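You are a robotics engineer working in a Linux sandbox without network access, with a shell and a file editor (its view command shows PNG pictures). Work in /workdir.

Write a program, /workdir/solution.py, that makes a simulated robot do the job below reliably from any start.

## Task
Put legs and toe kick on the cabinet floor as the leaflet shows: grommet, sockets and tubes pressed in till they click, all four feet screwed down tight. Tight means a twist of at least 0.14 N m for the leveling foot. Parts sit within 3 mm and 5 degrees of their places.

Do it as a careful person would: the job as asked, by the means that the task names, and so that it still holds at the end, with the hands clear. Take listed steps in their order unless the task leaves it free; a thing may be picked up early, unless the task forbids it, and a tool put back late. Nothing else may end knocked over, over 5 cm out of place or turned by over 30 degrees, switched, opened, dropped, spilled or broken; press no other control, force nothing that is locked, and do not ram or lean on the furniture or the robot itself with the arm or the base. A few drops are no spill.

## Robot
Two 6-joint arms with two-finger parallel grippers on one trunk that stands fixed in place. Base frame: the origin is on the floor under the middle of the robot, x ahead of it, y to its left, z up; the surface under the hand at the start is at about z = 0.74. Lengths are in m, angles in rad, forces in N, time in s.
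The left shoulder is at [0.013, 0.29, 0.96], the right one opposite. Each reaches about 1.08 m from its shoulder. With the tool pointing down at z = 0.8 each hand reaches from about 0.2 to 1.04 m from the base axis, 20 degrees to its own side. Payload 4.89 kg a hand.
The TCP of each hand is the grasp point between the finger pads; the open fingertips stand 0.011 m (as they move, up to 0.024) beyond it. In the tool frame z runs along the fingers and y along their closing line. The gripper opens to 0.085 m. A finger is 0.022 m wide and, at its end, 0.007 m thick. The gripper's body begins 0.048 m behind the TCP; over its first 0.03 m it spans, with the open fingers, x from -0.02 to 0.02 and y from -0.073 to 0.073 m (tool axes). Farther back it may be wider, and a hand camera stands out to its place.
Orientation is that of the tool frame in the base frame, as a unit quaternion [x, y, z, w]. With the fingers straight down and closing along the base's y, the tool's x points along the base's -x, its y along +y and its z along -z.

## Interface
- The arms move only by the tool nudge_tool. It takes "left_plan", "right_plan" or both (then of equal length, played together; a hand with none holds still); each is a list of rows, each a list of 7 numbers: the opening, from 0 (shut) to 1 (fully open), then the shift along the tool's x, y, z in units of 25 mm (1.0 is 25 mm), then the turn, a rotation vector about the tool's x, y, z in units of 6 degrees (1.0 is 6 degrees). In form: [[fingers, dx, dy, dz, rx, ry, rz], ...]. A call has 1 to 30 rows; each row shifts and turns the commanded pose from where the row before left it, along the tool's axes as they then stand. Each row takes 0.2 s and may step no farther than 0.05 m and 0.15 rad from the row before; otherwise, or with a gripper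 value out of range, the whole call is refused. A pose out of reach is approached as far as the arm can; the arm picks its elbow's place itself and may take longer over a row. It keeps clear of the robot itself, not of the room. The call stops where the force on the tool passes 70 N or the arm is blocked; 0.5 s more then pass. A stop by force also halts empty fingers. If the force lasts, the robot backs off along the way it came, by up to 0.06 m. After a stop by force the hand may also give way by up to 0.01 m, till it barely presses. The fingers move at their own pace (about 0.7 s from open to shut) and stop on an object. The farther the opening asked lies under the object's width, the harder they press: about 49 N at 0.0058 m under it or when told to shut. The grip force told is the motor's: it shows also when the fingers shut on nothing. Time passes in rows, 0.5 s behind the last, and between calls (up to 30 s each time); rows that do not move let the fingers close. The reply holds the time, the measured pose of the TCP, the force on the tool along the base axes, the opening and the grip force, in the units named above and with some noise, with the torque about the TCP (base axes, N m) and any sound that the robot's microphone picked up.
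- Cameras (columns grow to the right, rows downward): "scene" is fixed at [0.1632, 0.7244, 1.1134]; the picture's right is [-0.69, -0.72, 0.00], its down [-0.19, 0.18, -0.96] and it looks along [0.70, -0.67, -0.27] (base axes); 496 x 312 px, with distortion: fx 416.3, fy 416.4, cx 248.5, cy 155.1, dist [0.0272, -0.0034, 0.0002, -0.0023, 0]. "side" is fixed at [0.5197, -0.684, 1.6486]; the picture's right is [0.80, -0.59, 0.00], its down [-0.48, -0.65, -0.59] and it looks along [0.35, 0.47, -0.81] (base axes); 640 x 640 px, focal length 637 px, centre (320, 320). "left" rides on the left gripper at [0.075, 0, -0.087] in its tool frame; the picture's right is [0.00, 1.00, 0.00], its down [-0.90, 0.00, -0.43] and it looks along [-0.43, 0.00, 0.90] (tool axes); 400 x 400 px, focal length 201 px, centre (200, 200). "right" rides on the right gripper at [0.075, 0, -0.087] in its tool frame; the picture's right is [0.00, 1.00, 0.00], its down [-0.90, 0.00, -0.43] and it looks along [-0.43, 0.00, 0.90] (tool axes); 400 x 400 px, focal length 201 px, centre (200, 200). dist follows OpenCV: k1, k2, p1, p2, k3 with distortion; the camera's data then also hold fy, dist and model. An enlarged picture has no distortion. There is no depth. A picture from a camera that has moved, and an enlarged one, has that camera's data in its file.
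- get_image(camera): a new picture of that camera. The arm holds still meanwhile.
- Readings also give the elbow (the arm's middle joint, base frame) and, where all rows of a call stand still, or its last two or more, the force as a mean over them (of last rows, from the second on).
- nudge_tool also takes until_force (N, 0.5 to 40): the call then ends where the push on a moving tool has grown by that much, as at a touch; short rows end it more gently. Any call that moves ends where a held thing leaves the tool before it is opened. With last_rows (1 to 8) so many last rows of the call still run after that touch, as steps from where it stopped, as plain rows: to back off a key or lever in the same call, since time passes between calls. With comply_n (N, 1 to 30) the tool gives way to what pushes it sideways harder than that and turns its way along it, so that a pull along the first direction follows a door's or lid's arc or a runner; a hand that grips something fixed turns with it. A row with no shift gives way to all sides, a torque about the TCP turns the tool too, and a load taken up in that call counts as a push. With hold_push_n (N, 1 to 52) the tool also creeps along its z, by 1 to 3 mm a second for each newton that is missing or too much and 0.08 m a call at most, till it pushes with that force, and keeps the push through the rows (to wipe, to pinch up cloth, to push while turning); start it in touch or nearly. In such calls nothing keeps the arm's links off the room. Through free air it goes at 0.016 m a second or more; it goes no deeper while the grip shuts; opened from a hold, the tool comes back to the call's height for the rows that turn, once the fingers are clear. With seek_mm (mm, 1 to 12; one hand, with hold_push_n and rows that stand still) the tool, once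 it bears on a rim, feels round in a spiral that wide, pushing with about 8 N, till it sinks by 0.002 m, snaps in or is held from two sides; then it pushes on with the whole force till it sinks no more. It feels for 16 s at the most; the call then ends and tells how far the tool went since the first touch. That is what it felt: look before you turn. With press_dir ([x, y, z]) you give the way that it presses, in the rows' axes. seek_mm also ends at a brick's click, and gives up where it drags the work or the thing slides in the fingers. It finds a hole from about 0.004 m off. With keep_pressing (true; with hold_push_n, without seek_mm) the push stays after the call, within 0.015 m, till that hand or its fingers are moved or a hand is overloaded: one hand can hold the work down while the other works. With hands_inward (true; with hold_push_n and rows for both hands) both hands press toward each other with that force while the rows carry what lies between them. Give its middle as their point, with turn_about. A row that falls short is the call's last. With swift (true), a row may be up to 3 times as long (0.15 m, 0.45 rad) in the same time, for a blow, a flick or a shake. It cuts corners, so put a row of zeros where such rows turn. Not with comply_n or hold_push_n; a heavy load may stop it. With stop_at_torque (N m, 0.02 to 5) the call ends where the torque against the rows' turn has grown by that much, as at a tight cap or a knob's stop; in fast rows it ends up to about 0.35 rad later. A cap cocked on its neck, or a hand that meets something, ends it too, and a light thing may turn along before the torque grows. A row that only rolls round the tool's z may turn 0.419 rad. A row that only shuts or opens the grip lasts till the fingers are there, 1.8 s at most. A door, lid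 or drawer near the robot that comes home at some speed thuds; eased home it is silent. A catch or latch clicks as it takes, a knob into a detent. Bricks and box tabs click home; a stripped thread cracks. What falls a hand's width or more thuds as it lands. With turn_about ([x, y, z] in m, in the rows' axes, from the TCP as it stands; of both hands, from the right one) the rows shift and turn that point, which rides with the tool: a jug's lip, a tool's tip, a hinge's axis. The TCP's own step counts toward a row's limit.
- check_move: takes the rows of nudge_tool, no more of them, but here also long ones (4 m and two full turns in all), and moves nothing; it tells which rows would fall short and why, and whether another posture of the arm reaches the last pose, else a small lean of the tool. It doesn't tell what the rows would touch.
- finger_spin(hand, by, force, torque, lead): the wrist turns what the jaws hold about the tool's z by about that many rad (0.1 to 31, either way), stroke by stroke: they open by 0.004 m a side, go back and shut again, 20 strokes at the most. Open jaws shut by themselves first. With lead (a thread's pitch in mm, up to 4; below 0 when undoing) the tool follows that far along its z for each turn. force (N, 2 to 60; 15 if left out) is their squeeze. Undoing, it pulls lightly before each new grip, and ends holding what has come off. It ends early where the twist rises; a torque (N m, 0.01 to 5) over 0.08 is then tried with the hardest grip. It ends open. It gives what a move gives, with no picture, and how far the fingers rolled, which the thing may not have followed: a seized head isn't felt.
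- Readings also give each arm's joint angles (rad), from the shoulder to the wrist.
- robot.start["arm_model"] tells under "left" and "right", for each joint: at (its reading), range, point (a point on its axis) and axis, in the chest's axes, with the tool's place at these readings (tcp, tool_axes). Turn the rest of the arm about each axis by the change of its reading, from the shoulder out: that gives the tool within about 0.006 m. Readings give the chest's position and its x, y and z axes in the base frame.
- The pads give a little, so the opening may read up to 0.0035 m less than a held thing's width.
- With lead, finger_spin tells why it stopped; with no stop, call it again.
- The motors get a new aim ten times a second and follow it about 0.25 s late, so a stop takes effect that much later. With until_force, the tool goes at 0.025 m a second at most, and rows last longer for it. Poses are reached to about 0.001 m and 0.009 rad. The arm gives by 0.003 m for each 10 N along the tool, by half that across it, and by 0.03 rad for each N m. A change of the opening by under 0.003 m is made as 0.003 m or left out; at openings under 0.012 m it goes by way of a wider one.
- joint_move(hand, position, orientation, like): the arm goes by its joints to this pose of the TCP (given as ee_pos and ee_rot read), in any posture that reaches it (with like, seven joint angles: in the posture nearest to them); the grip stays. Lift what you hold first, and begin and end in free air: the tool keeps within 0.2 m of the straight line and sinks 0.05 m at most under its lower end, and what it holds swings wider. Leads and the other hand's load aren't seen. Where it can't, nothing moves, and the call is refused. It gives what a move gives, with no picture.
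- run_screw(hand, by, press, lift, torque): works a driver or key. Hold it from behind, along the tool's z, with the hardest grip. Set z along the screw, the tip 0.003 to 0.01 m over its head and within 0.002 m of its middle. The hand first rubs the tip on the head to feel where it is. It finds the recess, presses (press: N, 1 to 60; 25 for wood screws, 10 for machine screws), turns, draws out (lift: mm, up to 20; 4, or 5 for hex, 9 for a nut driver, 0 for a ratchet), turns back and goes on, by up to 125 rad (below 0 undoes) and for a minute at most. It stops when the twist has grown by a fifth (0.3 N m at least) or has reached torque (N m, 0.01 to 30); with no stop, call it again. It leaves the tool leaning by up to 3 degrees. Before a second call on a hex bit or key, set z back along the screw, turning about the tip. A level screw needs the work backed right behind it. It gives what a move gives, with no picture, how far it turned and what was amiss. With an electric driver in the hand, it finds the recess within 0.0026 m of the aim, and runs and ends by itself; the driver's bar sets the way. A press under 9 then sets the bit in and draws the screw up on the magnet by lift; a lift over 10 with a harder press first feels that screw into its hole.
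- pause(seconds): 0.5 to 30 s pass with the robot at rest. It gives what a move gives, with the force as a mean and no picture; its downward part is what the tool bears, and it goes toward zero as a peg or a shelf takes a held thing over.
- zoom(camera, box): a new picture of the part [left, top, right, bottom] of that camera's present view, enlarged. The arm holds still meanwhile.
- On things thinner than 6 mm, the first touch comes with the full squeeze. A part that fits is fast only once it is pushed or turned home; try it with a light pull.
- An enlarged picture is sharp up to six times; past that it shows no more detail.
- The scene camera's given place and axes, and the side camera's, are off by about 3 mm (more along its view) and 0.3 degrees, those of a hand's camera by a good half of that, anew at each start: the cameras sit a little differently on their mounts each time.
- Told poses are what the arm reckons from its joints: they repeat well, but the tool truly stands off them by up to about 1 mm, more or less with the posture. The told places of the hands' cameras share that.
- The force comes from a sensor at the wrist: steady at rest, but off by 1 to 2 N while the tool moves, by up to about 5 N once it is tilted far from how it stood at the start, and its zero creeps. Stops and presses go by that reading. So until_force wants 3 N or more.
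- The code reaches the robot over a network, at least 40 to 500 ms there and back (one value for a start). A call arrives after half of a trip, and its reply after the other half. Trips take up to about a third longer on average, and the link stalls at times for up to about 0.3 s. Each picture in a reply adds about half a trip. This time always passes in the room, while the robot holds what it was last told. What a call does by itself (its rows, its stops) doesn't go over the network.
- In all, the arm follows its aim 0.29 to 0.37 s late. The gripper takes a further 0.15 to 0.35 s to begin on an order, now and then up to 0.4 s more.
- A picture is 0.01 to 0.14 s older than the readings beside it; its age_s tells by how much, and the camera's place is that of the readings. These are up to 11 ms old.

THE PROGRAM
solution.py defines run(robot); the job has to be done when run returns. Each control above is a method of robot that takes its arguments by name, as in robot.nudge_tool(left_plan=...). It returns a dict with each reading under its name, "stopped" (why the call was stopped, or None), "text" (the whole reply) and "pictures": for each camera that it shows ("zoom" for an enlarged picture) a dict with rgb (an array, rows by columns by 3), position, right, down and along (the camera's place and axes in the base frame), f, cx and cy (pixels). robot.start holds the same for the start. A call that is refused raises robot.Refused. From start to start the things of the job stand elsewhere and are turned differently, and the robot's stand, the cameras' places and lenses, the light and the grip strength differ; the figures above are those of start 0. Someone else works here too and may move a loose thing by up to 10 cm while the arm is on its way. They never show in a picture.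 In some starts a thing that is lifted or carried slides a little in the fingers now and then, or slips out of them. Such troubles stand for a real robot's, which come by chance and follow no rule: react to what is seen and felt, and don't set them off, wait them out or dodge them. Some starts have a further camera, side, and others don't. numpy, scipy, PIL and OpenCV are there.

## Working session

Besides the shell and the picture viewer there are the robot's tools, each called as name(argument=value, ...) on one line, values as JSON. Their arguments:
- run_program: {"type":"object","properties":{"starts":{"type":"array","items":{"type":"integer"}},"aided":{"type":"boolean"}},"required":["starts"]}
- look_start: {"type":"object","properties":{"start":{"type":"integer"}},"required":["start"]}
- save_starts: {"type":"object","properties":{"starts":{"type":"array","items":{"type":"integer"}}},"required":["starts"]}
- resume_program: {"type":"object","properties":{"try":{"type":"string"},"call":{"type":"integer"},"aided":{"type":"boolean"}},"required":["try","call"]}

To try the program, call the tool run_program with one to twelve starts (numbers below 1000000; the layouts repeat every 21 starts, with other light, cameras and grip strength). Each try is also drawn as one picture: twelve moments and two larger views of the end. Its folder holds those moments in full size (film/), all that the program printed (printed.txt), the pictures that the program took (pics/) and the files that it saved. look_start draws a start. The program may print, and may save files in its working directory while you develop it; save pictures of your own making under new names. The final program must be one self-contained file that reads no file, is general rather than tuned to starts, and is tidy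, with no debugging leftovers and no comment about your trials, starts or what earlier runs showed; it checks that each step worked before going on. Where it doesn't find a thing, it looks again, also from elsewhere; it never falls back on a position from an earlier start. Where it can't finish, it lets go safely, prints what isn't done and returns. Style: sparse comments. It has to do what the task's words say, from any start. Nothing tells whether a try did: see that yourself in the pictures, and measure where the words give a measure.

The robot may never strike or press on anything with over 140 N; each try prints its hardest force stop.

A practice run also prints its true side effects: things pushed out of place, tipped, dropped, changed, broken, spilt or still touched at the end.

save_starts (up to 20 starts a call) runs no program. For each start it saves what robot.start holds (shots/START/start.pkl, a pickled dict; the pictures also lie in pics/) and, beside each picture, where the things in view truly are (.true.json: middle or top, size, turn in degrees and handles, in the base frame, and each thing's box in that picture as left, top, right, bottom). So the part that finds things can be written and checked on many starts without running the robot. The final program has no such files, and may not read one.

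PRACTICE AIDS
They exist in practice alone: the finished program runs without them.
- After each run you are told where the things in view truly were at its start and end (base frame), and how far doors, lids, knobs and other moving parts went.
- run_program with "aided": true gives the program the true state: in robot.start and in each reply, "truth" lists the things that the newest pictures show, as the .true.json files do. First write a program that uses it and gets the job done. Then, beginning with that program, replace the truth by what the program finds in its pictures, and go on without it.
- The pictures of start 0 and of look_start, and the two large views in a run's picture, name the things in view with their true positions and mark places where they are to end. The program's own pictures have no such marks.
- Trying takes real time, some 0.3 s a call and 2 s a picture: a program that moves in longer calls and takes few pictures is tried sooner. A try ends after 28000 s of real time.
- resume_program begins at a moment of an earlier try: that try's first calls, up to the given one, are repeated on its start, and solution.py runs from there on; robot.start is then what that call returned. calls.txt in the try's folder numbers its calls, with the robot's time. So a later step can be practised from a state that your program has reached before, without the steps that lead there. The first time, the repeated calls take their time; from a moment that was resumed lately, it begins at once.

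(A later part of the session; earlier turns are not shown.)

```bash
cd /workdir && f() { cut -c1-170 | sed 's/stopped in row.*/STOP/; s/^\[ *[0-9.]* /[/; s/  */ /g; s/{.until_force.: /u/'; }; sed -n '/#283\]/,/#324\]/p' runs/014_start2/trace.txt | grep -v LOOK | f | awk '/plan|confirm|FAKE|lower_in|LOWER/ || NR>28'; echo; grep -E 'plan|confirm|FAKE|lower_in' runs/014_start0/trace.txt | sed -n '/#3[0-9][0-9]\]/p' | f | head -9; sed -n '/#379\]   LOWER/,/#404\]/p' runs/014_start0/trace.txt | f
```

```text
[#285] FAKE TILT 6
[#286] LOWER_IN put [ 0.82 -0.1152 0.788 ]
[#300] = lower_in False off [0.9 0.3 8.4]
[#301] LOWER_IN put [ 0.823 -0.1147 0.788 ]
[#307] . r 1 o=0 [0.8234, -0.1141, 0.7959] F [0.2, -0.2, 2.5] M [0.06, 0.04, -0.02] w 0.0404 40.4 
[#308] . r 3 o=0 u7} [0.8233, -0.1141, 0.7959] F [0.7, 0.0, 0.5] M [-0.01, 0.03, 0.0] w 0.0404 40.1 STOP
[#309] . r 2 o=0 [0.8235, -0.1142, 0.7958] F [1.4, 0.7, 7.3] M [0.07, 0.14, -0.03] w 0.0404 40.2 
[#310] . r 1 o=0 [0.8244, -0.1139, 0.7952] F [0.0, -0.4, 6.9] M [0.03, 0.22, 0.01] w 0.0404 39.9 
[#311] . r 1 o=0 [0.8245, -0.1139, 0.7952] F [0.3, 0.0, 1.9] M [0.0, 0.04, 0.0] w 0.0404 40.4 
[#312] . r 3 o=0 u9} [0.8245, -0.1138, 0.7951] F [0.4, -0.2, 1.0] M [0.04, 0.1, -0.01] w 0.0404 39.6 STOP
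[#313] . r 3 o=0 [0.8251, -0.1137, 0.795] F [0.0, -0.6, 9.4] M [0.04, 0.35, 0.0] w 0.0404 40.5 
[#314] . r 1 o=0 [0.8251, -0.1137, 0.795] F [0.0, -0.3, 9.4] M [0.01, 0.32, 0.01] w 0.0404 40.5 
[#315] . r 1 o=0 [0.8247, -0.114, 0.7952] F [2.0, 0.6, 2.4] M [0.06, 0.07, -0.03] w 0.0404 40.2 
[#315] = lower_in True off [1.7 0.7 7.2]
[#316] . r 3 o=0 [0.8251, -0.1139, 0.795] F [-0.1, -0.6, 11.9] M [0.03, 0.39, 0.01] w 0.0404 40.0 
[#317] . r 3 o=0 [0.8255, -0.1138, 0.7947] F [0.5, -2.0, 22.5] M [0.07, 0.5, 0.02] w 0.0404 39.5 
[#318] . r 3 o=0 [0.826, -0.1139, 0.7943] F [-1.5, -2.2, 32.0] M [0.1, 0.63, 0.04] w 0.0404 40.0 
[#319] . r 3 o=0 [0.8253, -0.1135, 0.7873] F [-2.7, -1.7, 3.4] M [0.11, -0.12, -0.03] w 0.04 39.1 HEARD snap STOP
[#320] . r 1 o=62 [0.8253, -0.1136, 0.7873] F [0.1, -0.2, 0.4] M [0.02, 0.02, -0.02] w 0.0619 0.0 
[#321] . r 5 o=62 [0.8308, -0.1125, 0.8361] F [0.1, -0.5, 0.0] M [0.06, 0.02, -0.03] w 0.0619 0.2 
[#321] = insert clicked=True
[#321] DONE socket 4
[#321] PLAN 
[#321] = plan right tube at [ 0.678 -0.122 0.755] tr1 cost 2.3 lean 36>54 open 0.05 gc 0.0 to [0.9499 0.1148 0.763 ] final=True
[#321] EXAMINE tube [ 0.6784 -0.1216 0.755 ] est 90 m1.86 tr1 TRUE d=[-0.4 -0.4 0. ] yaw=30.0 tilt=90
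[#322] . r 6 o=62 [0.7025, -0.1217, 0.922] F [0.5, -0.6, 0.4] M [0.09, 0.08, 0.0] w 0.0619 0.1 
[#323] . r 1 o=85 [0.7027, -0.1216, 0.9218] F [0.3, -0.8, 0.6] M [0.11, 0.04, -0.01] w 0.0848 0.1 
[#325] = examine tube [ 0.678 -0.1221 0.755 ] est 90 m2.08 tr2 TRUE d=[0. 0.1 0. ] yaw=30.0 tilt=90
[#325] PLAN 
[#325] = plan right tube at [ 0.678 -0.122 0.755] tr2 cost 1.8 lean 36>54 open 0.05 gc 0.0 to [0.9499 0.1148 0.763 ] final=True
[#325] CONFIRM 
[#326] . r 9 o=85 [0.718, -0.0996, 0.8176] F [-0.4, -0.3, -1.0] M [-0.05, 0.04, -0.03] w 0.0848 0.1 
[#328] = confirm ok tube [ 0.6785 -0.1217 0.755 ] est 90 m2.12 tr2 TRUE d=[-0.5 -0.3 0. ] yaw=30.0 tilt=90
[#328] PICK_UP 
[#329] . r 3 o=50 [0.7188, -0.0988, 0.8178] F [-0.8, -0.3, -0.3] M [-0.01, -0.06, -0.02] w 0.0499 0.0 
[#330] . r 13 o=50 u7} [0.6873, -0.1176, 0.7678] F [-0.4, -0.8, -0.3] M [0.05, -0.02, -0.05] w 0.0499 0.0 
[#331] . r 1 o=0 [0.6873, -0.1176, 0.7678] F [-0.9, -0.9, 0.1] M [0.06, -0.09, -0.04] w 0.03 42.9 
[#333] . r 6 o=0 [0.6873, -0.1173, 0.8177] F [-0.8, -0.4, -1.5] M [-0.04, 0.01, -0.03] w 0.03 42.9 
[#333] INSERT 
[#334] . r 28 o=0 [0.938, 0.1083, 0.863] F [1.9, -2.0, 0.9] M [0.13, 0.26, 0.33] w 0.03 42.5 
[#334] LOWER_IN put [0.9385 0.1082 0.8166]
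[#335] . r 2 o=0 [0.9378, 0.1082, 0.8504] F [1.5, -2.5, 1.0] M [0.17, 0.24, 0.37] w 0.03 42.6 
[#336] . r 1 o=0 [0.9387, 0.1086, 0.8501] F [1.8, -3.0, 0.5] M [0.22, 0.21, 0.43] w 0.03 42.9 
[#337] . r 8 o=0 u5} [0.9392, 0.1089, 0.8364] F [1.2, -2.8, 0.8] M [0.18, 0.21, 0.37] w 0.03 42.9 STOP
[#338] . r 2 o=0 [0.9388, 0.1087, 0.8342] F [2.3, -2.6, 1.6] M [0.13, 0.37, 0.41] w 0.03 42.7 
[#339] . r 1 o=0 [0.9388, 0.1087, 0.8345] F [2.2, -2.8, 1.4] M [0.15, 0.34, 0.41] w 0.03 43.1 
[#340] . r 5 o=0 u7} [0.9387, 0.1087, 0.8191] F [1.4, -3.1, 1.8] M [0.22, 0.2, 0.42] w 0.03 42.5 STOP
[#340] = lower_in True off [0.2 0.5 2.5]
[#341] . r 3 o=0 [0.9389, 0.1088, 0.8189] F [1.3, -3.4, 10.4] M [0.22, 0.27, 0.44] w 0.03 43.6 
[#342] . r 3 o=0 [0.9387, 0.1091, 0.8186] F [0.6, -3.9, 17.2] M [0.25, 0.2, 0.44] w 0.03 42.6 
[#343] . r 3 o=0 [0.9391, 0.1089, 0.8177] F [2.0, -3.3, 23.7] M [0.36, 0.22, 0.42] w 0.03 42.7 HEARD snap 
[#344] . r 3 o=0 [0.9392, 0.109, 0.8177] F [4.3, -1.9, 9.4] M [0.44, -0.06, 0.44] w 0.03 42.7 
[#345] . r 1 o=0 [0.9393, 0.109, 0.8178] F [4.3, -1.8, 5.2] M [0.47, -0.1, 0.44] w 0.03 42.4 
[#346] . r 1 o=0 [0.9393, 0.109, 0.8178] F [4.1, -1.8, 3.9] M [0.47, -0.1, 0.43] w 0.03 42.6 
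[#347] . r 1 o=50 [0.9393, 0.109, 0.8178] F [1.2, -3.5, 1.0] M [0.25, 0.19, 0.44] w 0.0504 0.0 
[#348] . r 7 o=50 [0.878, 0.0733, 0.8668] F [3.1, -3.5, 1.1] M [0.26, 0.37, 0.54] w 0.0504 0.0 
[#348] = insert clicked=True
[#348] DONE tube 1
[#348] PLAN 
[#348] = plan right tube at [ 0.712 -0.228 0.755] tr1 cost 2.2 lean 54>36 open 0.05 gc 0.0 to [ 0.95 -0.1152 0.7631] final=True
[#348] EXAMINE tube [ 0.7121 -0.2283 0.755 ] est 90 m2.20 tr1 TRUE d=[-0.1 -0.7 0. ] yaw=-48.0 tilt=90
[#349] . r 12 o=50 [0.7361, -0.2287, 0.9261] F [0.4, -0.7, 0.4] M [0.11, 0.06, -0.01] w 0.0504 0.2 
[#350] . r 1 o=85 [0.7361, -0.2286, 0.926] F [0.5, -0.9, 0.3] M [0.13, 0.07, -0.02] w 0.0852 0.0 
[#352] = examine tube [ 0.7121 -0.2283 0.755 ] est 90 m2.35 tr2 TRUE d=[-0.1 -0.7 0. ] yaw=-48.0 tilt=90
[#352] PLAN 
[#352] = plan right tube at [ 0.712 -0.228 0.755] tr2 cost 1.7 lean 54>36 open 0.05 gc 0.0 to [ 0.95 -0.1152 0.7631] final=True
[#352] CONFIRM 
[#353] . r 12 o=85 [0.7684, -0.2895, 0.8147] F [0.1, -1.9, -0.1] M [0.17, 0.01, -0.14] w 0.0852 0.1 
[#355] = confirm ok tube [ 0.7126 -0.229 0.755 ] est 90 m2.07 tr2 TRUE d=[-0.6 -0. 0. ] yaw=-48.0 tilt=90
[#355] PICK_UP 
[#356] . r 3 o=50 [0.7689, -0.29, 0.8146] F [0.9, -2.1, 0.7] M [0.12, 0.0, -0.1] w 0.0504 0.0 
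[#357] . r 17 o=50 u7} [0.7223, -0.239, 0.7653] F [1.3, -1.8, -0.2] M [0.19, 0.12, -0.04] w 0.0504 0.0 
[#358] . r 1 o=0 [0.7224, -0.239, 0.7653] F [1.5, -2.0, -0.3] M [0.22, 0.13, -0.06] w 0.03 43.0 
[#360] . r 6 o=0 [0.722, -0.2388, 0.8149] F [1.2, -1.4, -1.3] M [0.21, 0.15, -0.03] w 0.03 43.1 
[#360] INSERT 
[#361] . r 25 o=0 [0.9406, -0.1175, 0.8682] F [1.5, -1.4, 0.4] M [0.17, 0.23, 0.16] w 0.03 43.3 
[#361] LOWER_IN put [ 0.9398 -0.117 0.8213]
[#362] . r 2 o=0 [0.9404, -0.1165, 0.8554] F [1.3, -1.9, 0.8] M [0.21, 0.24, 0.19] w 0.03 42.4 
[#363] . r 1 o=0 [0.94, -0.1178, 0.8549] F [0.8, -1.8, 0.5] M [0.21, 0.16, 0.18] w 0.03 43.1 
[#364] . r 8 o=0 u5} [0.9402, -0.1176, 0.8402] F [1.3, -2.3, 0.4] M [0.27, 0.21, 0.22] w 0.03 43.0 STOP
[#365] . r 2 o=0 [0.9401, -0.1172, 0.8383] F [0.9, -1.6, 0.9] M [0.18, 0.2, 0.16] w 0.03 43.1 
[#366] . r 1 o=0 [0.9401, -0.1171, 0.8384] F [0.8, -1.5, 1.1] M [0.17, 0.2, 0.15] w 0.03 42.7 
[#367] . r 5 o=0 u7} [0.9403, -0.1172, 0.8236] F [0.6, -1.5, 1.6] M [0.18, 0.15, 0.15] w 0.03 42.8 STOP
[#367] = lower_in True off [ 0.5 -0.2 2.3]
[#368] . r 3 o=0 [0.9403, -0.1171, 0.8234] F [0.0, -2.2, 10.0] M [0.18, 0.21, 0.18] w 0.03 42.5 
[#369] . r 3 o=0 [0.9402, -0.1171, 0.8233] F [-0.9, -1.9, 17.6] M [0.12, 0.24, 0.14] w 0.03 43.0 
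[#370] . r 3 o=0 [0.9403, -0.1169, 0.8231] F [-2.0, -2.8, 26.6] M [0.19, 0.13, 0.17] w 0.03 42.7 
[#371] . r 3 o=0 [0.9405, -0.1167, 0.8229] F [-2.0, -2.2, 33.7] M [0.2, 0.04, 0.15] w 0.03 43.0 
[#372] . r 3 o=0 [0.9403, -0.1168, 0.8204] F [-2.8, -3.2, 38.4] M [0.26, -0.14, 0.22] w 0.03 42.0 HEARD snap 
[#373] . r 5 o=0 [0.9406, -0.1168, 0.8205] F [1.4, -1.1, 13.6] M [0.23, -0.1, 0.18] w 0.03 42.7 
[#374] . r 2 o=0 [0.9407, -0.1168, 0.8206] F [2.8, -1.1, 6.3] M [0.28, -0.12, 0.22] w 0.03 43.2 
[#375] . r 1 o=0 [0.9407, -0.1168, 0.8206] F [3.5, -0.7, 3.3] M [0.27, -0.1, 0.2] w 0.03 43.0 
[#376] . r 1 o=50 [0.9404, -0.1168, 0.8206] F [1.3, -1.8, 1.0] M [0.21, 0.23, 0.19] w 0.0504 0.0 
[#377] . r 5 o=50 [0.9038, -0.1231, 0.869] F [1.2, -1.5, 1.2] M [0.19, 0.25, 0.15] w 0.0504 0.0 
[#377] = insert clicked=True
[#377] DONE tube 2
[#377] PLAN 
[#377] = plan right tube at [ 0.771 -0.475 0.755] tr1 cost 2.4 lean 54>36 open 0.05 gc 0.0 to [0.8199 0.1148 0.7631] final=True
[#377] EXAMINE tube [ 0.7709 -0.475 0.755 ] est 90 m1.91 tr1 TRUE d=[-0.9 -1. 0. ] yaw=-122.0 tilt=90
[#378] . r 12 o=50 [0.7953, -0.4754, 0.9245] F [-0.2, -0.4, 0.2] M [0.07, -0.02, 0.0] w 0.0504 0.1 
[#379] . r 1 o=85 [0.7954, -0.4753, 0.9244] F [-0.4, -0.2, 0.3] M [0.03, -0.05, 0.0] w 0.0852 0.1 
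[#381] = examine tube [ 0.7702 -0.4762 0.755 ] est 90 m2.18 tr2 TRUE d=[-0.2 0.2 0. ] yaw=-122.0 tilt=90
[#381] PLAN 
[#381] = plan right tube at [ 0.77 -0.476 0.755] tr2 cost 1.9 lean 54>36 open 0.05 gc 0.0 to [0.8199 0.1148 0.7631] final=True
[#381] CONFIRM 
[#382] . r 21 o=85 [0.7253, -0.5473, 0.8171] F [1.6, -2.6, 0.9] M [0.18, 0.17, 0.34] w 0.0852 0.1 
[#384] = confirm ok tube [ 0.7696 -0.4756 0.755 ] est 90 m2.13 tr2 TRUE d=[ 0.4 -0.4 0. ] yaw=-122.0 tilt=90
[#384] PICK_UP 
[#385] . r 3 o=50 [0.7261, -0.5458, 0.8151] F [1.8, -3.1, 0.6] M [0.23, 0.18, 0.39] w 0.0504 0.0 
[#386] . r 17 o=50 u7} [0.762, -0.4876, 0.7647] F [2.3, -2.5, 1.0] M [0.14, 0.22, 0.39] w 0.0504 0.1 
[#387] . r 1 o=0 [0.762, -0.4877, 0.765] F [2.1, -2.4, 1.2] M [0.13, 0.22, 0.38] w 0.03 43.3 
[#389] . r 6 o=0 [0.762, -0.4876, 0.8145] F [1.4, -2.8, 0.3] M [0.22, 0.13, 0.31] w 0.03 42.5 
[#389] INSERT 
[#389] FAKE TILT -4
[#390] . r 30 o=0 [0.8394, 0.0172, 0.8982] F [1.4, -2.0, 0.3] M [0.23, 0.19, 0.2] w 0.0293 42.5 
[#391] . r 9 o=0 [0.8126, 0.1096, 0.8659] F [1.2, -1.9, 1.0] M [0.17, 0.24, 0.22] w 0.0293 43.0 
[#391] LOWER_IN put [0.811 0.1096 0.8213]
[#392] . r 2 o=0 [0.8113, 0.1095, 0.8553] F [0.7, -1.5, 1.1] M [0.12, 0.18, 0.17] w 0.0293 42.8 
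[#393] . r 1 o=0 [0.8112, 0.1096, 0.8553] F [0.8, -1.2, 0.9] M [0.1, 0.19, 0.16] w 0.0293 42.6 
[#394] . r 8 o=0 u5} [0.8103, 0.1093, 0.8401] F [0.7, -1.8, 0.0] M [0.2, 0.09, 0.18] w 0.0293 43.0 STOP
[#395] . r 2 o=0 [0.8101, 0.1089, 0.8393] F [-2.2, -3.9, 4.2] M [0.19, 0.16, 0.2] w 0.0293 43.1 
[#396] . r 1 o=0 [0.8101, 0.1089, 0.8369] F [0.5, -2.2, 0.5] M [0.13, 0.27, 0.22] w 0.0293 43.1 
[#397] . r 5 o=0 u7} [0.8099, 0.1089, 0.8236] F [0.8, -1.7, 1.5] M [0.14, 0.28, 0.22] w 0.0293 42.7 STOP
[#397] = lower_in True off [-1.1 -0.7 2.3]
[#397] FAKE WEAK
[#398] . r 3 o=0 [0.8098, 0.1089, 0.8234] F [0.9, -2.0, 7.3] M [0.12, 0.29, 0.23] w 0.0293 42.8 
[#399] . r 1 o=0 [0.8098, 0.1089, 0.8234] F [1.3, -1.8, 4.8] M [0.12, 0.28, 0.22] w 0.0293 43.0 
[#400] . r 1 o=50 [0.8097, 0.109, 0.8214] F [1.5, -1.8, 0.5] M [0.2, 0.21, 0.24] w 0.0499 0.0 
[#401] . r 6 o=50 [0.7734, 0.0877, 0.8716] F [1.4, -1.6, 0.8] M [0.16, 0.21, 0.19] w 0.0499 0.0 
[#401] PRESS_HOME 
[#402] . r 6 o=15 [0.8138, 0.111, 0.9029] F [1.0, -1.8, 0.3] M [0.2, 0.13, 0.2] w 0.0149 0.1 
[#404] . r 6 o=15 u5} [0.8141, 0.1111, 0.8784] F [1.9, -1.3, 1.0] M [0.14, 0.25, 0.2] w 0.0149 0.1 STOP
[#405] . r 3 o=15 [0.814, 0.1111, 0.8782] F [1.8, -1.4, 9.2] M [0.15, 0.24, 0.21] w 0.0149 0.1 
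[#406] . r 3 o=15 [0.8136, 0.1109, 0.878] F [1.8, -2.2, 17.8] M [0.27, 0.13, 0.26] w 0.0149 0.0 
[#407] . r 3 o=15 [0.8135, 0.111, 0.8782] F [1.5, -2.1, 25.9] M [0.26, 0.1, 0.25] w 0.0149 0.1 
[#408] . r 3 o=15 [0.8133, 0.1109, 0.877] F [-0.7, -4.0, 34.4] M [0.26, 0.22, 0.28] w 0.0149 0.0 HEARD snap 
[#409] . r 4 o=15 [0.8136, 0.111, 0.8773] F [1.6, -2.3, 13.0] M [0.23, 0.24, 0.27] w 0.0149 0.6 
[#410] . r 2 o=15 [0.8135, 0.1109, 0.8774] F [2.9, -1.7, 4.6] M [0.25, 0.22, 0.27] w 0.0149 0.2 
[#411] . r 1 o=15 [0.8136, 0.111, 0.8775] F [2.1, -1.7, 1.8] M [0.23, 0.25, 0.25] w 0.0149 0.5 
[#412] . r 2 o=15 [0.8124, 0.1101, 0.9071] F [1.5, -2.5, 0.4] M [0.29, 0.18, 0.27] w 0.0149 0.1 
[#412] = insert clicked=True
[#412] DONE tube 3
[#412] PLAN 
[#412] = plan right tube at [ 0.942 -0.417 0.755] tr1 cost 4.3 lean 0>0 open 0.05 gc 0.0 to [ 0.7301 -0.3182 0.755 ] final=False
[#412] EXAMINE tube [ 0.9419 -0.4169 0.755 ] est 90 m2.08 tr1 TRUE d=[ 0.1 -0.1 0. ] yaw=-32.0 tilt=90
[#413] . r 17 o=15 [0.9555, -0.4158, 0.9249] F [-0.3, 0.0, 0.2] M [0.02, -0.04, -0.01] w 0.0149 0.0 
[#414] . r 1 o=85 [0.9556, -0.4162, 0.924] F [-0.2, -0.5, -0.7] M [0.08, -0.04, -0.01] w 0.0852 0.1 
[#416] = examine tube [ 0.9419 -0.4171 0.755 ] est 90 m2.10 tr2 TRUE d=[0.1 0.1 0. ] yaw=-32.0 tilt=90
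[#416] PLAN 
[#416] = plan right tube at [ 0.942 -0.417 0.755] tr2 cost 3.3 lean 0>0 open 0.05 gc 0.0 to [ 0.7301 -0.3182 0.755 ] final=False
[#416] CONFIRM 
[#417] . r 7 o=85 [0.9417, -0.4178, 0.816] F [-0.2, -0.1, 0.4] M [0.02, -0.01, 0.0] w 0.0852 0.1 
[#419] = confirm ok tube [ 0.942 -0.417 0.755] est 90 m2.11 tr2 TRUE d=[0. 0. 0.] yaw=-32.0 tilt=90
[#419] PICK_UP 
[#420] . r 3 o=50 [0.9417, -0.4177, 0.816] F [-0.2, -0.2, 0.3] M [0.04, -0.02, 0.0] w 0.0499 0.0 
[#421] . r 10 o=50 u7} [0.9418, -0.4173, 0.7654] F [-0.1, -0.5, 0.3] M [0.09, -0.02, 0.0] w 0.0499 0.0 
[#422] . r 1 o=50 [0.9419, -0.4174, 0.7667] F [-0.3, -0.5, 1.1] M [0.07, -0.04, -0.01] w 0.0499 0.1 
[#423] . r 1 o=0 [0.9418, -0.4173, 0.7667] F [-0.5, -0.5, 1.0] M [0.08, -0.07, 0.0] w 0.0295 42.3 
[#425] . r 5 o=0 [0.9418, -0.4173, 0.8154] F [-0.3, 0.1, -1.0] M [0.0, -0.03, -0.01] w 0.0295 42.7 
[#425] PUT_DOWN 
[#426] . r 11 o=0 [0.7684, -0.2963, 0.8162] F [0.2, -0.7, -0.3] M [0.13, 0.04, -0.01] w 0.0 34.8 STOP
[#426] !! Lost the tube slipped out of the fingers
[#427] BACK_OFF 
[#428] . r 4 o=0 u15} [0.7681, -0.2966, 0.8457] F [0.6, -0.6, -0.5] M [0.09, 0.09, -0.02] w 0.0 34.2 
[#429] . r 6 o=0 [0.7782, -0.2963, 0.9763] F [0.8, -0.2, -0.4] M [0.04, 0.11, -0.01] w 0.0 34.4 
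[#430] . r 1 o=85 [0.7783, -0.2963, 0.9761] F [0.6, -0.4, -0.2] M [0.07, 0.09, -0.01] w 0.0852 0.0 
[#432] EXAMINE tube [ 0.7923 -0.2974 0.755 ] est 90 m2.13 tr0 TRUE d=[-0.3 0.4 0. ] yaw=92.0 tilt=90
[#433] . r 4 o=85 [0.8167, -0.2974, 0.9228] F [0.1, 0.1, 0.4] M [0.0, 0.02, -0.01] w 0.0852 0.0 
[#436] . r 13 o=85 [0.7887, -0.2773, 0.9231] F [0.1, -0.8, 0.3] M [0.12, 0.02, -0.02] w 0.0852 0.1 
[#439] . r 25 o=85 [0.7927, -0.3177, 0.9237] F [0.1, -0.4, 0.5] M [0.05, 0.02, 0.0] w 0.0852 0.1 
[#441] = examine tube [ 0.7927 -0.2969 0.755 ] est 90 m2.08 tr2 TRUE d=[-0.7 -0.1 0. ] yaw=92.0 tilt=90
[#441] = search 4 looks 
 toe kick [0.9023 0.2219 0.7865] est 0 m2.20 tr2 TRUE d=[-0.2 0.1 -1.6] yaw=-2.0 tilt=0
 foot [0.7564 0.4742 0.758 ] est 0 m2.22 tr1 TRUE d=[ 0.6 -0.2 0. ] yaw=120.0 tilt=0
 foot [0.761 0.3655 0.758 ] est 0 m2.06 tr1 TRUE d=[ 1. -0.5 0. ] yaw=140.0 tilt=0
 foot [0.9491 0.4083 0.758 ] est 0 m1.85 tr1 TRUE d=[0.9 0.7 0. ] yaw=-65.0 tilt=0
 foot [0.7016 0.1187 0.758 ] est 0 m1.53 tr1 TRUE d=[0.4 0.3 0. ] yaw=-31.0 tilt=0
 tube [ 0.7927 -0.2969 0.755 ] est 90 m2.08 tr2 TRUE d=[-0.7 -0.1 0. ] yaw=92.0 tilt=90
[#441] PLAN 
[#441] = plan right tube at [ 0.793 -0.297 0.755] tr2 cost 3.4 lean 0>0 open 0.05 gc 0.0 to [ 0.7462 -0.3043 0.755 ] final=False
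[#441] CONFIRM 
[#442] . r 14 o=85 [0.792, -0.2968, 0.8165] F [-0.3, -0.9, 0.3] M [0.14, -0.03, -0.01] w 0.0852 0.1 
[#444] = confirm ok tube [ 0.7925 -0.2972 0.755 ] est 90 m2.13 tr2 TRUE d=[-0.5 0.2 0. ] yaw=92.0 tilt=90
[#444] PICK_UP 
[#445] . r 3 o=50 [0.7921, -0.2969, 0.8165] F [0.2, -0.6, 0.6] M [0.09, 0.03, -0.01] w 0.0504 0.0 
[#446] . r 11 o=50 u7} [0.7922, -0.2969, 0.7672] F [-0.4, -0.3, 1.0] M [0.05, -0.06, -0.01] w 0.0504 0.1 
< truncated lines 187-663 >
....8666] F [0.2, -0.3, 1.0] M [0.07, 0.02, -0.02] w 0.0744 0.1 
[#1105] . r 16 o=74 [0.9496, -0.1189, 0.8658] F [0.2, -1.7, 0.6] M [0.21, -0.01, 0.0] w 0.0744 0.0 
[#1106] . r 1 o=48 [0.9498, -0.1187, 0.8666] F [1.2, -1.4, 1.0] M [0.16, 0.06, 0.02] w 0.0524 16.2 
[#1108] . r 30 o=48 {'stop_at_torque': 0.2} [0.9491, -0.1136, 0.8657] F [-4.1, 0.7, 0.9] M [0.13, -0.14, 0.05] w 0.0524 20.8 
[#1109] . r 1 o=48 {'stop_at_torque': 0.2} [0.949, -0.1135, 0.8657] F [-3.2, 0.8, 0.4] M [0.25, -0.01, 0.04] w 0.0524 20.9 
[#1110] . r 1 o=74 [0.9497, -0.1145, 0.8666] F [-0.3, -1.4, 0.8] M [0.21, -0.04, 0.04] w 0.074 0.0 
[#1111] . r 16 o=74 [0.9506, -0.1177, 0.8678] F [0.0, -0.7, 0.7] M [0.09, -0.02, -0.01] w 0.074 0.0 
[#1112] . r 1 o=48 [0.9506, -0.1178, 0.8674] F [1.6, -1.3, 0.7] M [0.16, 0.1, 0.05] w 0.0524 16.4 
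[#1114] . r 30 o=48 {'stop_at_torque': 0.2} [0.9494, -0.1171, 0.8667] F [-1.2, 1.5, 1.1] M [0.18, 0.17, 0.11] w 0.0524 16.8 
[#1115] . r 30 o=48 {'stop_at_torque': 0.2} [0.9491, -0.1155, 0.8663] F [-2.5, 3.1, 1.3] M [0.22, 0.16, 0.09] w 0.0524 16.2 
[#1116] . r 24 o=48 {'stop_at_torque': 0.2} [0.9493, -0.1152, 0.8661] F [-0.3, -0.1, 1.3] M [0.22, -0.01, 0.01] w 0.0524 15.8 STOP
[#1118] . r 1 o=48 [0.9492, -0.115, 0.8664] F [-0.2, -1.5, 0.8] M [0.18, 0.04, 0.27] w 0.0524 20.3 
[#1120] . r 1 o=48 [0.9492, -0.115, 0.8664] F [0.0, -1.9, 1.0] M [0.26, 0.08, 0.28] w 0.0524 20.7 
[#1122] . r 1 o=48 [0.9492, -0.1149, 0.8663] F [-0.8, -2.5, 1.3] M [0.3, 0.0, 0.29] w 0.0524 20.9 
[#1124] . r 1 o=48 [0.9493, -0.1149, 0.8663] F [-0.7, -2.2, 1.4] M [0.26, 0.01, 0.29] w 0.0524 20.5 
[#1126] . r 1 o=48 [0.9493, -0.1148, 0.8663] F [-0.4, -1.9, 0.6] M [0.21, 0.02, 0.25] w 0.0524 20.6 
[#1128] . r 1 o=48 [0.9494, -0.115, 0.8663] F [-2.3, -0.3, 0.6] M [0.2, 0.03, 0.24] w 0.0524 21.1 
[#1130] . r 1 o=48 [0.9494, -0.1149, 0.8663] F [-1.7, -1.1, 0.8] M [0.13, 0.0, 0.25] w 0.0524 20.9 
[#1132] . r 1 o=48 [0.9491, -0.115, 0.8663] F [1.4, 0.2, 1.4] M [0.19, -0.06, 0.25] w 0.0524 20.4 
[#1134] . r 1 o=48 [0.9492, -0.1149, 0.8663] F [0.1, -1.2, 1.0] M [0.19, 0.0, 0.27] w 0.0524 20.2 
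[#1136] . r 1 o=48 [0.9494, -0.115, 0.8663] F [-1.4, 1.0, 1.1] M [0.18, 0.07, 0.25] w 0.0524 20.9 
[#1138] . r 1 o=48 [0.9494, -0.1149, 0.8663] F [-0.8, -0.3, 1.2] M [0.08, 0.1, 0.37] w 0.0524 21.4 
[#1140] . r 1 o=74 [0.949, -0.1154, 0.8669] F [0.2, -0.6, 1.2] M [0.12, 0.04, -0.01] w 0.074 0.0 
[#1141] . r 5 o=74 [0.935, -0.1044, 0.9162] F [-0.1, -0.4, 0.5] M [0.08, -0.03, -0.02] w 0.074 0.1 
[#1141] = screw 2.99
[#1141] DONE foot 2
[#1142] . r 17 o=74 [0.5788, -0.4994, 1.0289] F [0.1, -0.7, 0.1] M [0.11, -0.01, -0.04] w 0.074 0.2 
[#1143] . l 7 o=74 [0.7607, 0.4194, 1.0502] F [-0.9, 0.0, -0.9] M [0.01, -0.1, 0.0] w 0.074 0.1 
[#1144] . l 1 o=85 [0.7607, 0.4194, 1.0502] F [-0.5, -0.1, -0.8] M [0.04, -0.04, 0.01] w 0.0852 0.3 
[#1147] . l 7 o=85 [0.92, 0.3591, 1.019] F [-0.2, 0.2, -1.7] M [0.01, -0.06, 0.02] w 0.0852 0.0 
[#1150] . l 8 o=85 [0.7797, 0.1996, 1.0496] F [-0.3, -0.2, -1.1] M [0.06, 0.0, 0.02] w 0.0852 0.0 
[#1153] . l 6 o=85 [0.6598, 0.2998, 1.0202] F [-0.3, 0.0, -1.3] M [0.04, -0.01, 0.0] w 0.0852 0.1 
[#1156] . l 8 o=85 [0.5794, 0.5006, 1.0306] F [-0.6, -0.1, -1.5] M [0.06, -0.07, 0.01] w 0.0852 0.1 
[#1157] . r 7 o=74 [0.7597, -0.4205, 1.0493] F [-0.6, -0.9, 0.4] M [0.14, -0.13, -0.02] w 0.074 0.0 
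[#1158] . r 1 o=85 [0.7591, -0.4197, 1.0491] F [-0.4, -0.9, 1.3] M [0.13, -0.1, -0.03] w 0.0852 0.1 
[#1161] . r 7 o=85 [0.9198, -0.3594, 1.0182] F [0.0, -0.4, 1.2] M [0.08, -0.01, -0.02] w 0.0852 0.0 
[#1164] . r 8 o=85 [0.7791, -0.1997, 1.0498] F [-0.6, -1.0, 1.0] M [0.16, -0.13, -0.04] w 0.0852 0.0 
[#1167] . r 6 o=85 [0.6598, -0.3, 1.0195] F [-0.1, -0.4, 0.9] M [0.08, -0.05, -0.04] w 0.0852 0.1 
[#1170] . r 8 o=85 [0.5796, -0.4995, 1.03] F [-0.1, -0.3, 0.5] M [0.05, -0.04, -0.03] w 0.0852 0.1 
[#1171] . l 16 o=85 [0.6996, 0.0202, 1.0499] F [-0.9, 0.7, -1.2] M [-0.06, -0.09, -0.01] w 0.0852 0.1 
[#1174] . l 14 o=85 [0.7999, 0.2799, 1.02] F [-0.5, 0.3, -0.9] M [0.0, -0.05, 0.0] w 0.0852 0.0 
[#1177] . l 14 o=85 [0.9005, 0.4991, 0.9995] F [-0.3, -0.5, -1.7] M [0.12, -0.09, 0.03] w 0.0852 0.0 
[#1180] . l 14 o=85 [0.7998, 0.4, 1.0192] F [-0.7, 0.1, -1.1] M [0.04, -0.07, 0.0] w 0.0852 0.2 
[#1183] . l 15 o=85 [0.9195, 0.1499, 1.0198] F [-0.4, 0.3, -1.3] M [0.0, -0.12, 0.0] w 0.0852 0.0 
[#1186] . l 15 o=85 [0.6598, 0.5495, 1.0196] F [-1.1, -0.4, -1.1] M [0.1, -0.14, 0.0] w 0.0852 0.1 
[#1189] . l 15 o=85 [0.8004, 0.1003, 1.0198] F [-0.9, 0.3, -1.7] M [0.01, -0.09, -0.01] w 0.0852 0.1 
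[#1192] . l 15 o=85 [0.5801, 0.5, 1.0285] F [-0.4, 0.0, -0.5] M [0.06, -0.02, 0.0] w 0.0852 0.0 
[#1193] . r 16 o=85 [0.6999, -0.0199, 1.049] F [0.0, -0.4, 0.5] M [0.06, -0.06, -0.03] w 0.0852 0.0 
[#1196] . r 14 o=85 [0.7998, -0.28, 1.0202] F [-0.9, -0.3, 0.6] M [0.06, -0.17, -0.03] w 0.0852 0.0 
[#1199] . r 14 o=85 [0.8997, -0.5, 0.9998] F [0.6, -1.2, 1.1] M [0.19, 0.09, 0.02] w 0.0852 0.1 
[#1202] . r 14 o=85 [0.8002, -0.4002, 1.0197] F [0.2, -0.9, 0.4] M [0.14, -0.02, -0.04] w 0.0852 0.0 
[#1205] . r 15 o=85 [0.92, -0.1505, 1.0197] F [0.3, -2.0, 1.9] M [0.28, 0.09, 0.07] w 0.0852 0.0 
[#1208] . r 16 o=85 [0.6604, -0.5506, 1.0201] F [0.6, -0.9, 0.7] M [0.14, 0.06, -0.03] w 0.0852 0.0 
[#1210] EXAMINE foot [ 0.8046 -0.6623 0.7647] est 76 m1.06 tr0 TRUE d=[146.4 546.3 83.3] yaw=70.0 tilt=0
[#1211] . r 8 o=85 [0.8289, -0.6629, 0.932] F [0.4, -0.7, 0.3] M [0.1, 0.0, -0.03] w 0.0852 0.0 
[#1213] = examine foot [ 0.8046 -0.6623 0.7647] est 76 m1.06 tr0 TRUE d=[146.4 546.3 83.3] yaw=70.0 tilt=0
[#1213] EXAMINE foot [ 0.7528 -0.6626 0.7647] est 76 m0.98 tr0 TRUE OTHER leg socket d=[ 68.2 546.6 1.3] yaw=10.0 tilt=0
[#1214] . r 4 o=85 [0.7772, -0.663, 0.9329] F [-0.2, -0.5, 0.8] M [0.09, -0.06, -0.05] w 0.0852 0.0 
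[#1216] = examine foot [ 0.7528 -0.6626 0.7647] est 76 m0.98 tr0 TRUE OTHER leg socket d=[ 68.2 546.6 1.3] yaw=10.0 tilt=0
[#1217] . r 18 o=85 [0.8003, -0.0995, 1.0206] F [-1.0, -1.2, 0.0] M [0.18, -0.19, -0.04] w 0.0852 0.1 
[#1219] = search 24 looks 
 foot [0.9106 0.1795 0.7647] est 76 m1.03 tr2 TRUE d=[0.4 0.5 2.3] yaw=-118.0 tilt=64
[#1219] PLAN 
[#1219] = plan None
[#1219] EXAMINE foot [0.9106 0.1795 0.7647] est 76 m1.03 tr2 TRUE d=[0.4 0.5 2.3] yaw=-118.0 tilt=64
[#1220] . r 15 o=85 [0.5801, -0.501, 1.0299] F [-0.7, -0.3, -0.2] M [0.05, -0.13, -0.03] w 0.0852 0.1 
[#1221] . l 15 o=85 [0.9151, 0.1853, 0.9319] F [-1.1, -0.2, -0.7] M [0.07, -0.14, -0.02] w 0.0852 0.1 
[#1224] . l 13 o=85 [0.9072, 0.1599, 0.9328] F [-0.9, 0.0, -1.5] M [0.1, -0.08, -0.04] w 0.0852 0.0 
[#1227] . l 25 o=85 [0.9109, 0.2001, 0.9336] F [-0.4, -0.1, -1.0] M [0.01, -0.03, 0.01] w 0.0852 0.0 
[#1229] = examine foot [0.9097 0.1793 0.7647] est 76 m1.01 tr2 TRUE d=[1.3 0.7 2.3] yaw=-118.0 tilt=64
[#1230] . l 15 o=85 [0.7602, 0.4208, 1.0498] F [-0.9, -0.3, -1.0] M [0.07, -0.11, -0.01] w 0.0852 0.1 
[#1233] . l 7 o=85 [0.92, 0.3595, 1.0195] F [-0.2, 0.3, -1.7] M [0.01, -0.06, -0.01] w 0.0852 0.0 
[#1236] . l 8 o=85 [0.7799, 0.2001, 1.0504] F [-0.7, 0.6, -1.1] M [-0.03, -0.05, 0.0] w 0.0852 0.0 
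[#1239] . l 6 o=85 [0.6601, 0.3001, 1.0206] F [-1.0, 0.3, -0.1] M [0.0, -0.1, -0.01] w 0.0852 0.0 
[#1242] . l 8 o=85 [0.5802, 0.5007, 1.0306] F [-0.8, -0.1, -1.2] M [0.07, -0.09, 0.0] w 0.0852 0.1 
[#1243] . r 7 o=85 [0.7604, -0.4197, 1.0502] F [-0.3, -1.1, 0.2] M [0.15, -0.1, -0.04] w 0.0852 0.0 
[#1246] . r 7 o=85 [0.9201, -0.3598, 1.0198] F [-0.3, -0.7, 0.9] M [0.1, -0.06, 0.0] w 0.0852 0.0 
[#1249] . r 8 o=85 [0.7798, -0.1999, 1.0505] F [0.0, -0.5, 0.4] M [0.09, -0.05, -0.04] w 0.0852 0.0 
[#1252] . r 6 o=85 [0.6596, -0.3005, 1.0204] F [0.0, -0.5, 0.4] M [0.08, -0.04, -0.03] w 0.0852 0.0 
[#1255] . r 8 o=85 [0.5798, -0.4999, 1.0298] F [-0.4, -0.6, 0.6] M [0.1, -0.1, -0.03] w 0.0852 0.2 
[#1256] . l 16 o=85 [0.6997, 0.0199, 1.0496] F [-0.3, 0.9, -1.4] M [-0.11, -0.01, -0.02] w 0.0852 0.0 
[#1259] . l 14 o=85 [0.8002, 0.28, 1.0193] F [-1.0, -0.3, -1.0] M [0.07, -0.1, -0.01] w 0.0852 0.0 
[#1262] . l 14 o=85 [0.9006, 0.5, 0.9999] F [-0.6, -0.8, -1.9] M [0.16, -0.13, 0.02] w 0.0852 0.0 
[#1265] . l 14 o=85 [0.8003, 0.4001, 1.0196] F [-0.3, -0.1, -1.2] M [0.07, -0.02, 0.0] w 0.0852 0.1 
[#1268] . l 15 o=85 [0.9198, 0.1499, 1.0193] F [-0.1, 0.1, -1.8] M [0.04, -0.07, 0.0] w 0.0852 0.1 
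[#1271] . l 16 o=85 [0.66, 0.55, 1.0191] F [-0.5, -0.2, -1.3] M [0.08, -0.06, 0.0] w 0.0852 0.1 
[#1274] . l 15 o=85 [0.8001, 0.0999, 1.0202] F [-0.7, 0.3, -1.5] M [0.0, -0.05, -0.02] w 0.0852 0.1 
[#1277] . l 15 o=85 [0.5803, 0.5006, 1.0301] F [-0.6, -0.3, -1.1] M [0.09, -0.06, -0.01] w 0.0852 0.0 
[#1278] . r 16 o=85 [0.6999, -0.0197, 1.05] F [-0.8, -1.1, 0.9] M [0.17, -0.16, -0.02] w 0.0852 0.1 
[#1281] . r 14 o=85 [0.8001, -0.2799, 1.0199] F [0.0, -0.5, 0.6] M [0.09, -0.05, -0.03] w 0.0852 0.1 
[#1284] . r 14 o=85 [0.8998, -0.5006, 1.0002] F [-0.2, -1.2, 0.8] M [0.17, -0.04, 0.02] w 0.0852 0.1 
[#1287] . r 14 o=85 [0.7997, -0.4001, 1.0201] F [-0.5, -0.1, 0.7] M [0.02, -0.12, -0.04] w 0.0852 0.1 
[#1290] . r 15 o=85 [0.9204, -0.1506, 1.0198] F [0.0, -0.9, 0.9] M [0.11, -0.02, 0.02] w 0.0852 0.1 
[#1293] . r 16 o=85 [0.6597, -0.5505, 1.0201] F [-0.3, -0.9, 0.3] M [0.13, -0.1, -0.03] w 0.0852 0.0 
[#1295] EXAMINE foot [ 0.804 -0.6623 0.7647] est 76 m1.09 tr0 TRUE d=[147. 546.3 83.3] yaw=70.0 tilt=0
[#1296] . r 8 o=85 [0.8285, -0.6631, 0.9322] F [-0.5, -0.3, 0.6] M [0.04, -0.13, -0.02] w 0.0852 0.0 
[#1298] = examine foot [ 0.804 -0.6623 0.7647] est 76 m1.09 tr0 TRUE d=[147. 546.3 83.3] yaw=70.0 tilt=0
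[#1298] EXAMINE foot [ 0.7565 -0.6626 0.7647] est 76 m0.95 tr0 TRUE OTHER leg socket d=[ 64.5 546.6 1.3] yaw=10.0 tilt=0
[#1299] . r 4 o=85 [0.7798, -0.663, 0.9327] F [-0.5, -0.5, 1.1] M [0.08, -0.12, -0.03] w 0.0852 0.1 
[#1301] = examine foot [ 0.7565 -0.6626 0.7647] est 76 m0.95 tr0 TRUE OTHER leg socket d=[ 64.5 546.6 1.3] yaw=10.0 tilt=0
[#1302] . r 19 o=85 [0.8004, -0.0997, 1.0194] F [-0.9, -1.0, 0.7] M [0.14, -0.17, -0.03] w 0.0852 0.0 
[#1304] = search 24 looks 
 foot [0.9097 0.1793 0.7647] est 76 m1.01 tr2 TRUE d=[1.3 0.7 2.3] yaw=-118.0 tilt=64
[#1304] PLAN 
[#1304] = plan None
[#1304] CLEARING 
[#1304] = clearing None
[#1304] DISLODGE 
[#1304] = dislodge False
[#1304] FAILED foot 3 no foot could be brought to its place
[#1304] PLAN 
[#1304] = plan None
[#1304] EXAMINE foot [0.9097 0.1793 0.7647] est 76 m1.01 tr2 TRUE d=[1.3 0.7 2.3] yaw=-118.0 tilt=64
[#1305] . r 15 o=85 [0.5792, -0.4998, 1.0296] F [-0.3, -0.5, 1.5] M [0.1, -0.09, -0.04] w 0.0852 0.1 
[#1306] . l 15 o=85 [0.9147, 0.185, 0.9322] F [-1.1, -0.2, -1.1] M [0.07, -0.11, 0.0] w 0.0852 0.0 
[#1309] . l 13 o=85 [0.9064, 0.1599, 0.933] F [-1.0, -0.1, -1.6] M [0.11, -0.1, -0.05] w 0.0852 0.2 
[#1312] . l 25 o=85 [0.9101, 0.2004, 0.9339] F [-0.2, 0.0, -0.8] M [0.02, 0.01, -0.01] w 0.0852 0.0 
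[#1314] = examine foot [0.9098 0.1792 0.7647] est 76 m0.99 tr2 TRUE d=[1.2 0.8 2.3] yaw=-118.0 tilt=64
[#1314] PLAN 
[#1314] = plan None
[#1314] CLEARING 
[#1314] = clearing None
[#1314] DISLODGE 
[#1314] = dislodge False
[#1314] FAILED foot 4 no foot could be brought to its place
[#1315] . l 15 o=85 [0.8006, -0.0004, 1.0196] F [0.7, -0.2, -2.2] M [0.09, -0.02, 0.0] w 0.0852 0.1 
[#1318] . l 14 o=85 [0.8245, 0.0429, 1.0357] F [-0.8, -0.2, -0.8] M [0.08, -0.09, -0.01] w 0.0852 0.1 
[#1321] . l 17 o=85 [0.5797, 0.4997, 1.0299] F [-0.4, 0.0, -1.6] M [0.04, -0.01, -0.01] w 0.0852 0.1 
[#1322] . r 17 o=85 [0.8016, -0.0004, 1.019] F [-0.1, -1.3, 0.7] M [0.18, -0.03, 0.06] w 0.0852 0.1 
[#1325] . r 13 o=85 [0.8248, -0.0437, 1.035] F [-0.5, -0.9, 1.4] M [0.15, -0.12, -0.04] w 0.0852 0.0 
[#1327] OFFSETS [ 1.3 -1.3 -1.1] TRUE d=[ 0.9 -0.8 -0.1] yaw=70.0 tilt=0; [ 1.6 -0.7 -1.1] TRUE d=[ 1. -0.8 -0. ] yaw=-81.0 tilt=0; [ 0.9 -2. 1.5] TRUE d=[ 1
[#1327] STAND_DOWN 
[#1328] . r 17 o=85 [0.5798, -0.5003, 1.0304] F [-0.6, -0.6, 0.9] M [0.1, -0.14, -0.03] w 0.0852 0.1 

[#304] = plan right tube at [ 1.019 -0.507 0.755] tr1 cost 2.8 lean 45>45 open 0.05 gc 0.0 to [0.7697 0.0653 0.7629] final=True
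[#308] = plan right tube at [ 1.019 -0.506 0.755] tr2 cost 2.3 lean 45>45 open 0.05 gc 0.0 to [0.7697 0.0653 0.7629] final=True
[#311] = confirm ok tube [ 1.0184 -0.5064 0.755 ] est 90 m2.13 tr2 TRUE d=[ 0.6 -0.6 0. ] yaw=105.0 tilt=90
[#316] FAKE TILT -6
[#332] = lower_in False off [-1.1 -1. 19.1]
[#347] = lower_in False off [-1.7 -0.9 20. ]
[#362] = lower_in False off [-2.2 -1.4 17.4]
[#378] = lower_in False off [-0. 0.4 20.9]
[#391] = lower_in True off [-2.3 -1.4 11.4]
[#379] LOWER_IN put [0.7541 0.0562 0.819 ]
[#380] . r 2 o=0 [0.7544, 0.0557, 0.8526] F [2.9, -0.5, 2.7] M [-0.1, 0.57, 0.21] w 0.0293 49.0 
[#381] . r 1 o=0 [0.7543, 0.0559, 0.8525] F [2.9, -0.4, 2.3] M [-0.09, 0.52, 0.2] w 0.0293 48.8 
[#382] . r 8 o=0 u5} [0.754, 0.0563, 0.8366] F [2.5, -2.0, 3.0] M [-0.09, 0.53, 0.27] w 0.0293 48.4 STOP
[#383] . r 2 o=0 [0.7537, 0.0556, 0.8355] F [1.1, -3.3, 7.8] M [-0.15, 0.54, 0.21] w 0.0293 48.7 
[#384] . r 1 o=0 [0.7534, 0.0554, 0.8352] F [1.5, -1.8, 6.0] M [-0.05, 0.43, 0.22] w 0.0293 48.7 
[#385] . r 5 o=0 u7} [0.7531, 0.0556, 0.8348] F [1.9, -1.6, 3.3] M [-0.11, 0.55, 0.23] w 0.0293 48.5 STOP
[#386] . r 2 o=0 [0.753, 0.0555, 0.8348] F [-0.4, -4.0, 9.5] M [-0.09, 0.56, 0.24] w 0.0293 48.5 
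[#387] . r 1 o=0 [0.7527, 0.0553, 0.8344] F [1.0, -2.4, 8.6] M [-0.04, 0.47, 0.23] w 0.0293 48.5 
[#388] . r 1 o=0 [0.7523, 0.055, 0.8336] F [1.1, -1.6, 5.6] M [-0.08, 0.58, 0.27] w 0.0293 49.3 
[#389] . r 5 o=0 u9} [0.7521, 0.0548, 0.8316] F [-0.3, -1.9, 1.3] M [-0.15, 0.7, 0.24] w 0.0293 48.8 STOP
[#390] . r 3 o=0 [0.7519, 0.0548, 0.8304] F [-1.8, -2.6, 7.5] M [-0.08, 0.73, 0.28] w 0.0293 48.8 
[#391] . r 1 o=0 [0.7518, 0.0548, 0.8304] F [1.8, -1.9, 5.9] M [-0.05, 0.66, 0.31] w 0.0293 48.5 
[#391] = lower_in True off [-2.3 -1.4 11.4]
[#392] . r 3 o=0 [0.7516, 0.0547, 0.8303] F [0.8, -2.5, 16.3] M [-0.01, 0.64, 0.27] w 0.0293 49.0 
[#393] . r 3 o=0 [0.7515, 0.0548, 0.8301] F [-2.0, -4.4, 24.5] M [-0.01, 0.56, 0.24] w 0.0293 49.4 
[#394] . r 3 o=0 [0.7516, 0.0548, 0.8299] F [-4.3, -4.4, 34.9] M [0.11, 0.42, 0.24] w 0.0293 49.0 
[#395] . r 3 o=0 [0.7519, 0.0547, 0.8297] F [-4.9, -4.4, 43.3] M [0.19, 0.29, 0.18] w 0.0293 48.8 
[#396] . r 3 o=0 [0.7517, 0.0548, 0.8284] F [-3.5, -2.6, 50.9] M [0.3, 0.09, 0.08] w 0.0293 48.7 
[#397] . r 3 o=0 [0.7521, 0.0554, 0.8237] F [-1.2, -3.1, 50.6] M [0.26, 0.04, 0.11] w 0.0293 49.0 
[#398] . r 3 o=0 [0.7527, 0.0556, 0.8201] F [-1.6, -3.5, 50.9] M [0.26, 0.02, 0.14] w 0.0293 49.0 
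[#399] . r 3 o=0 [0.7528, 0.0557, 0.8141] F [0.6, -0.8, 48.1] M [0.29, -0.01, 0.09] w 0.0293 48.9 
[#400] . r 3 o=0 [0.7531, 0.0559, 0.8086] F [0.1, -2.0, 48.9] M [0.29, 0.09, 0.11] w 0.0293 48.6 
[#401] . r 5 o=0 [0.7542, 0.0561, 0.808] F [6.4, 3.3, 13.7] M [0.0, 0.35, 0.21] w 0.0293 49.0 
[#402] . r 2 o=0 [0.7538, 0.0556, 0.8082] F [5.6, 1.7, 6.3] M [-0.06, 0.47, 0.26] w 0.0293 48.9 
[#403] . r 1 o=50 [0.7538, 0.0556, 0.8082] F [2.7, -1.0, 3.1] M [-0.07, 0.55, 0.26] w 0.0495 0.0 
[#404] . r 7 o=50 [0.6995, 0.0245, 0.8567] F [2.9, -0.8, 2.2] M [-0.04, 0.51, 0.23] w 0.0495 0.0 
```

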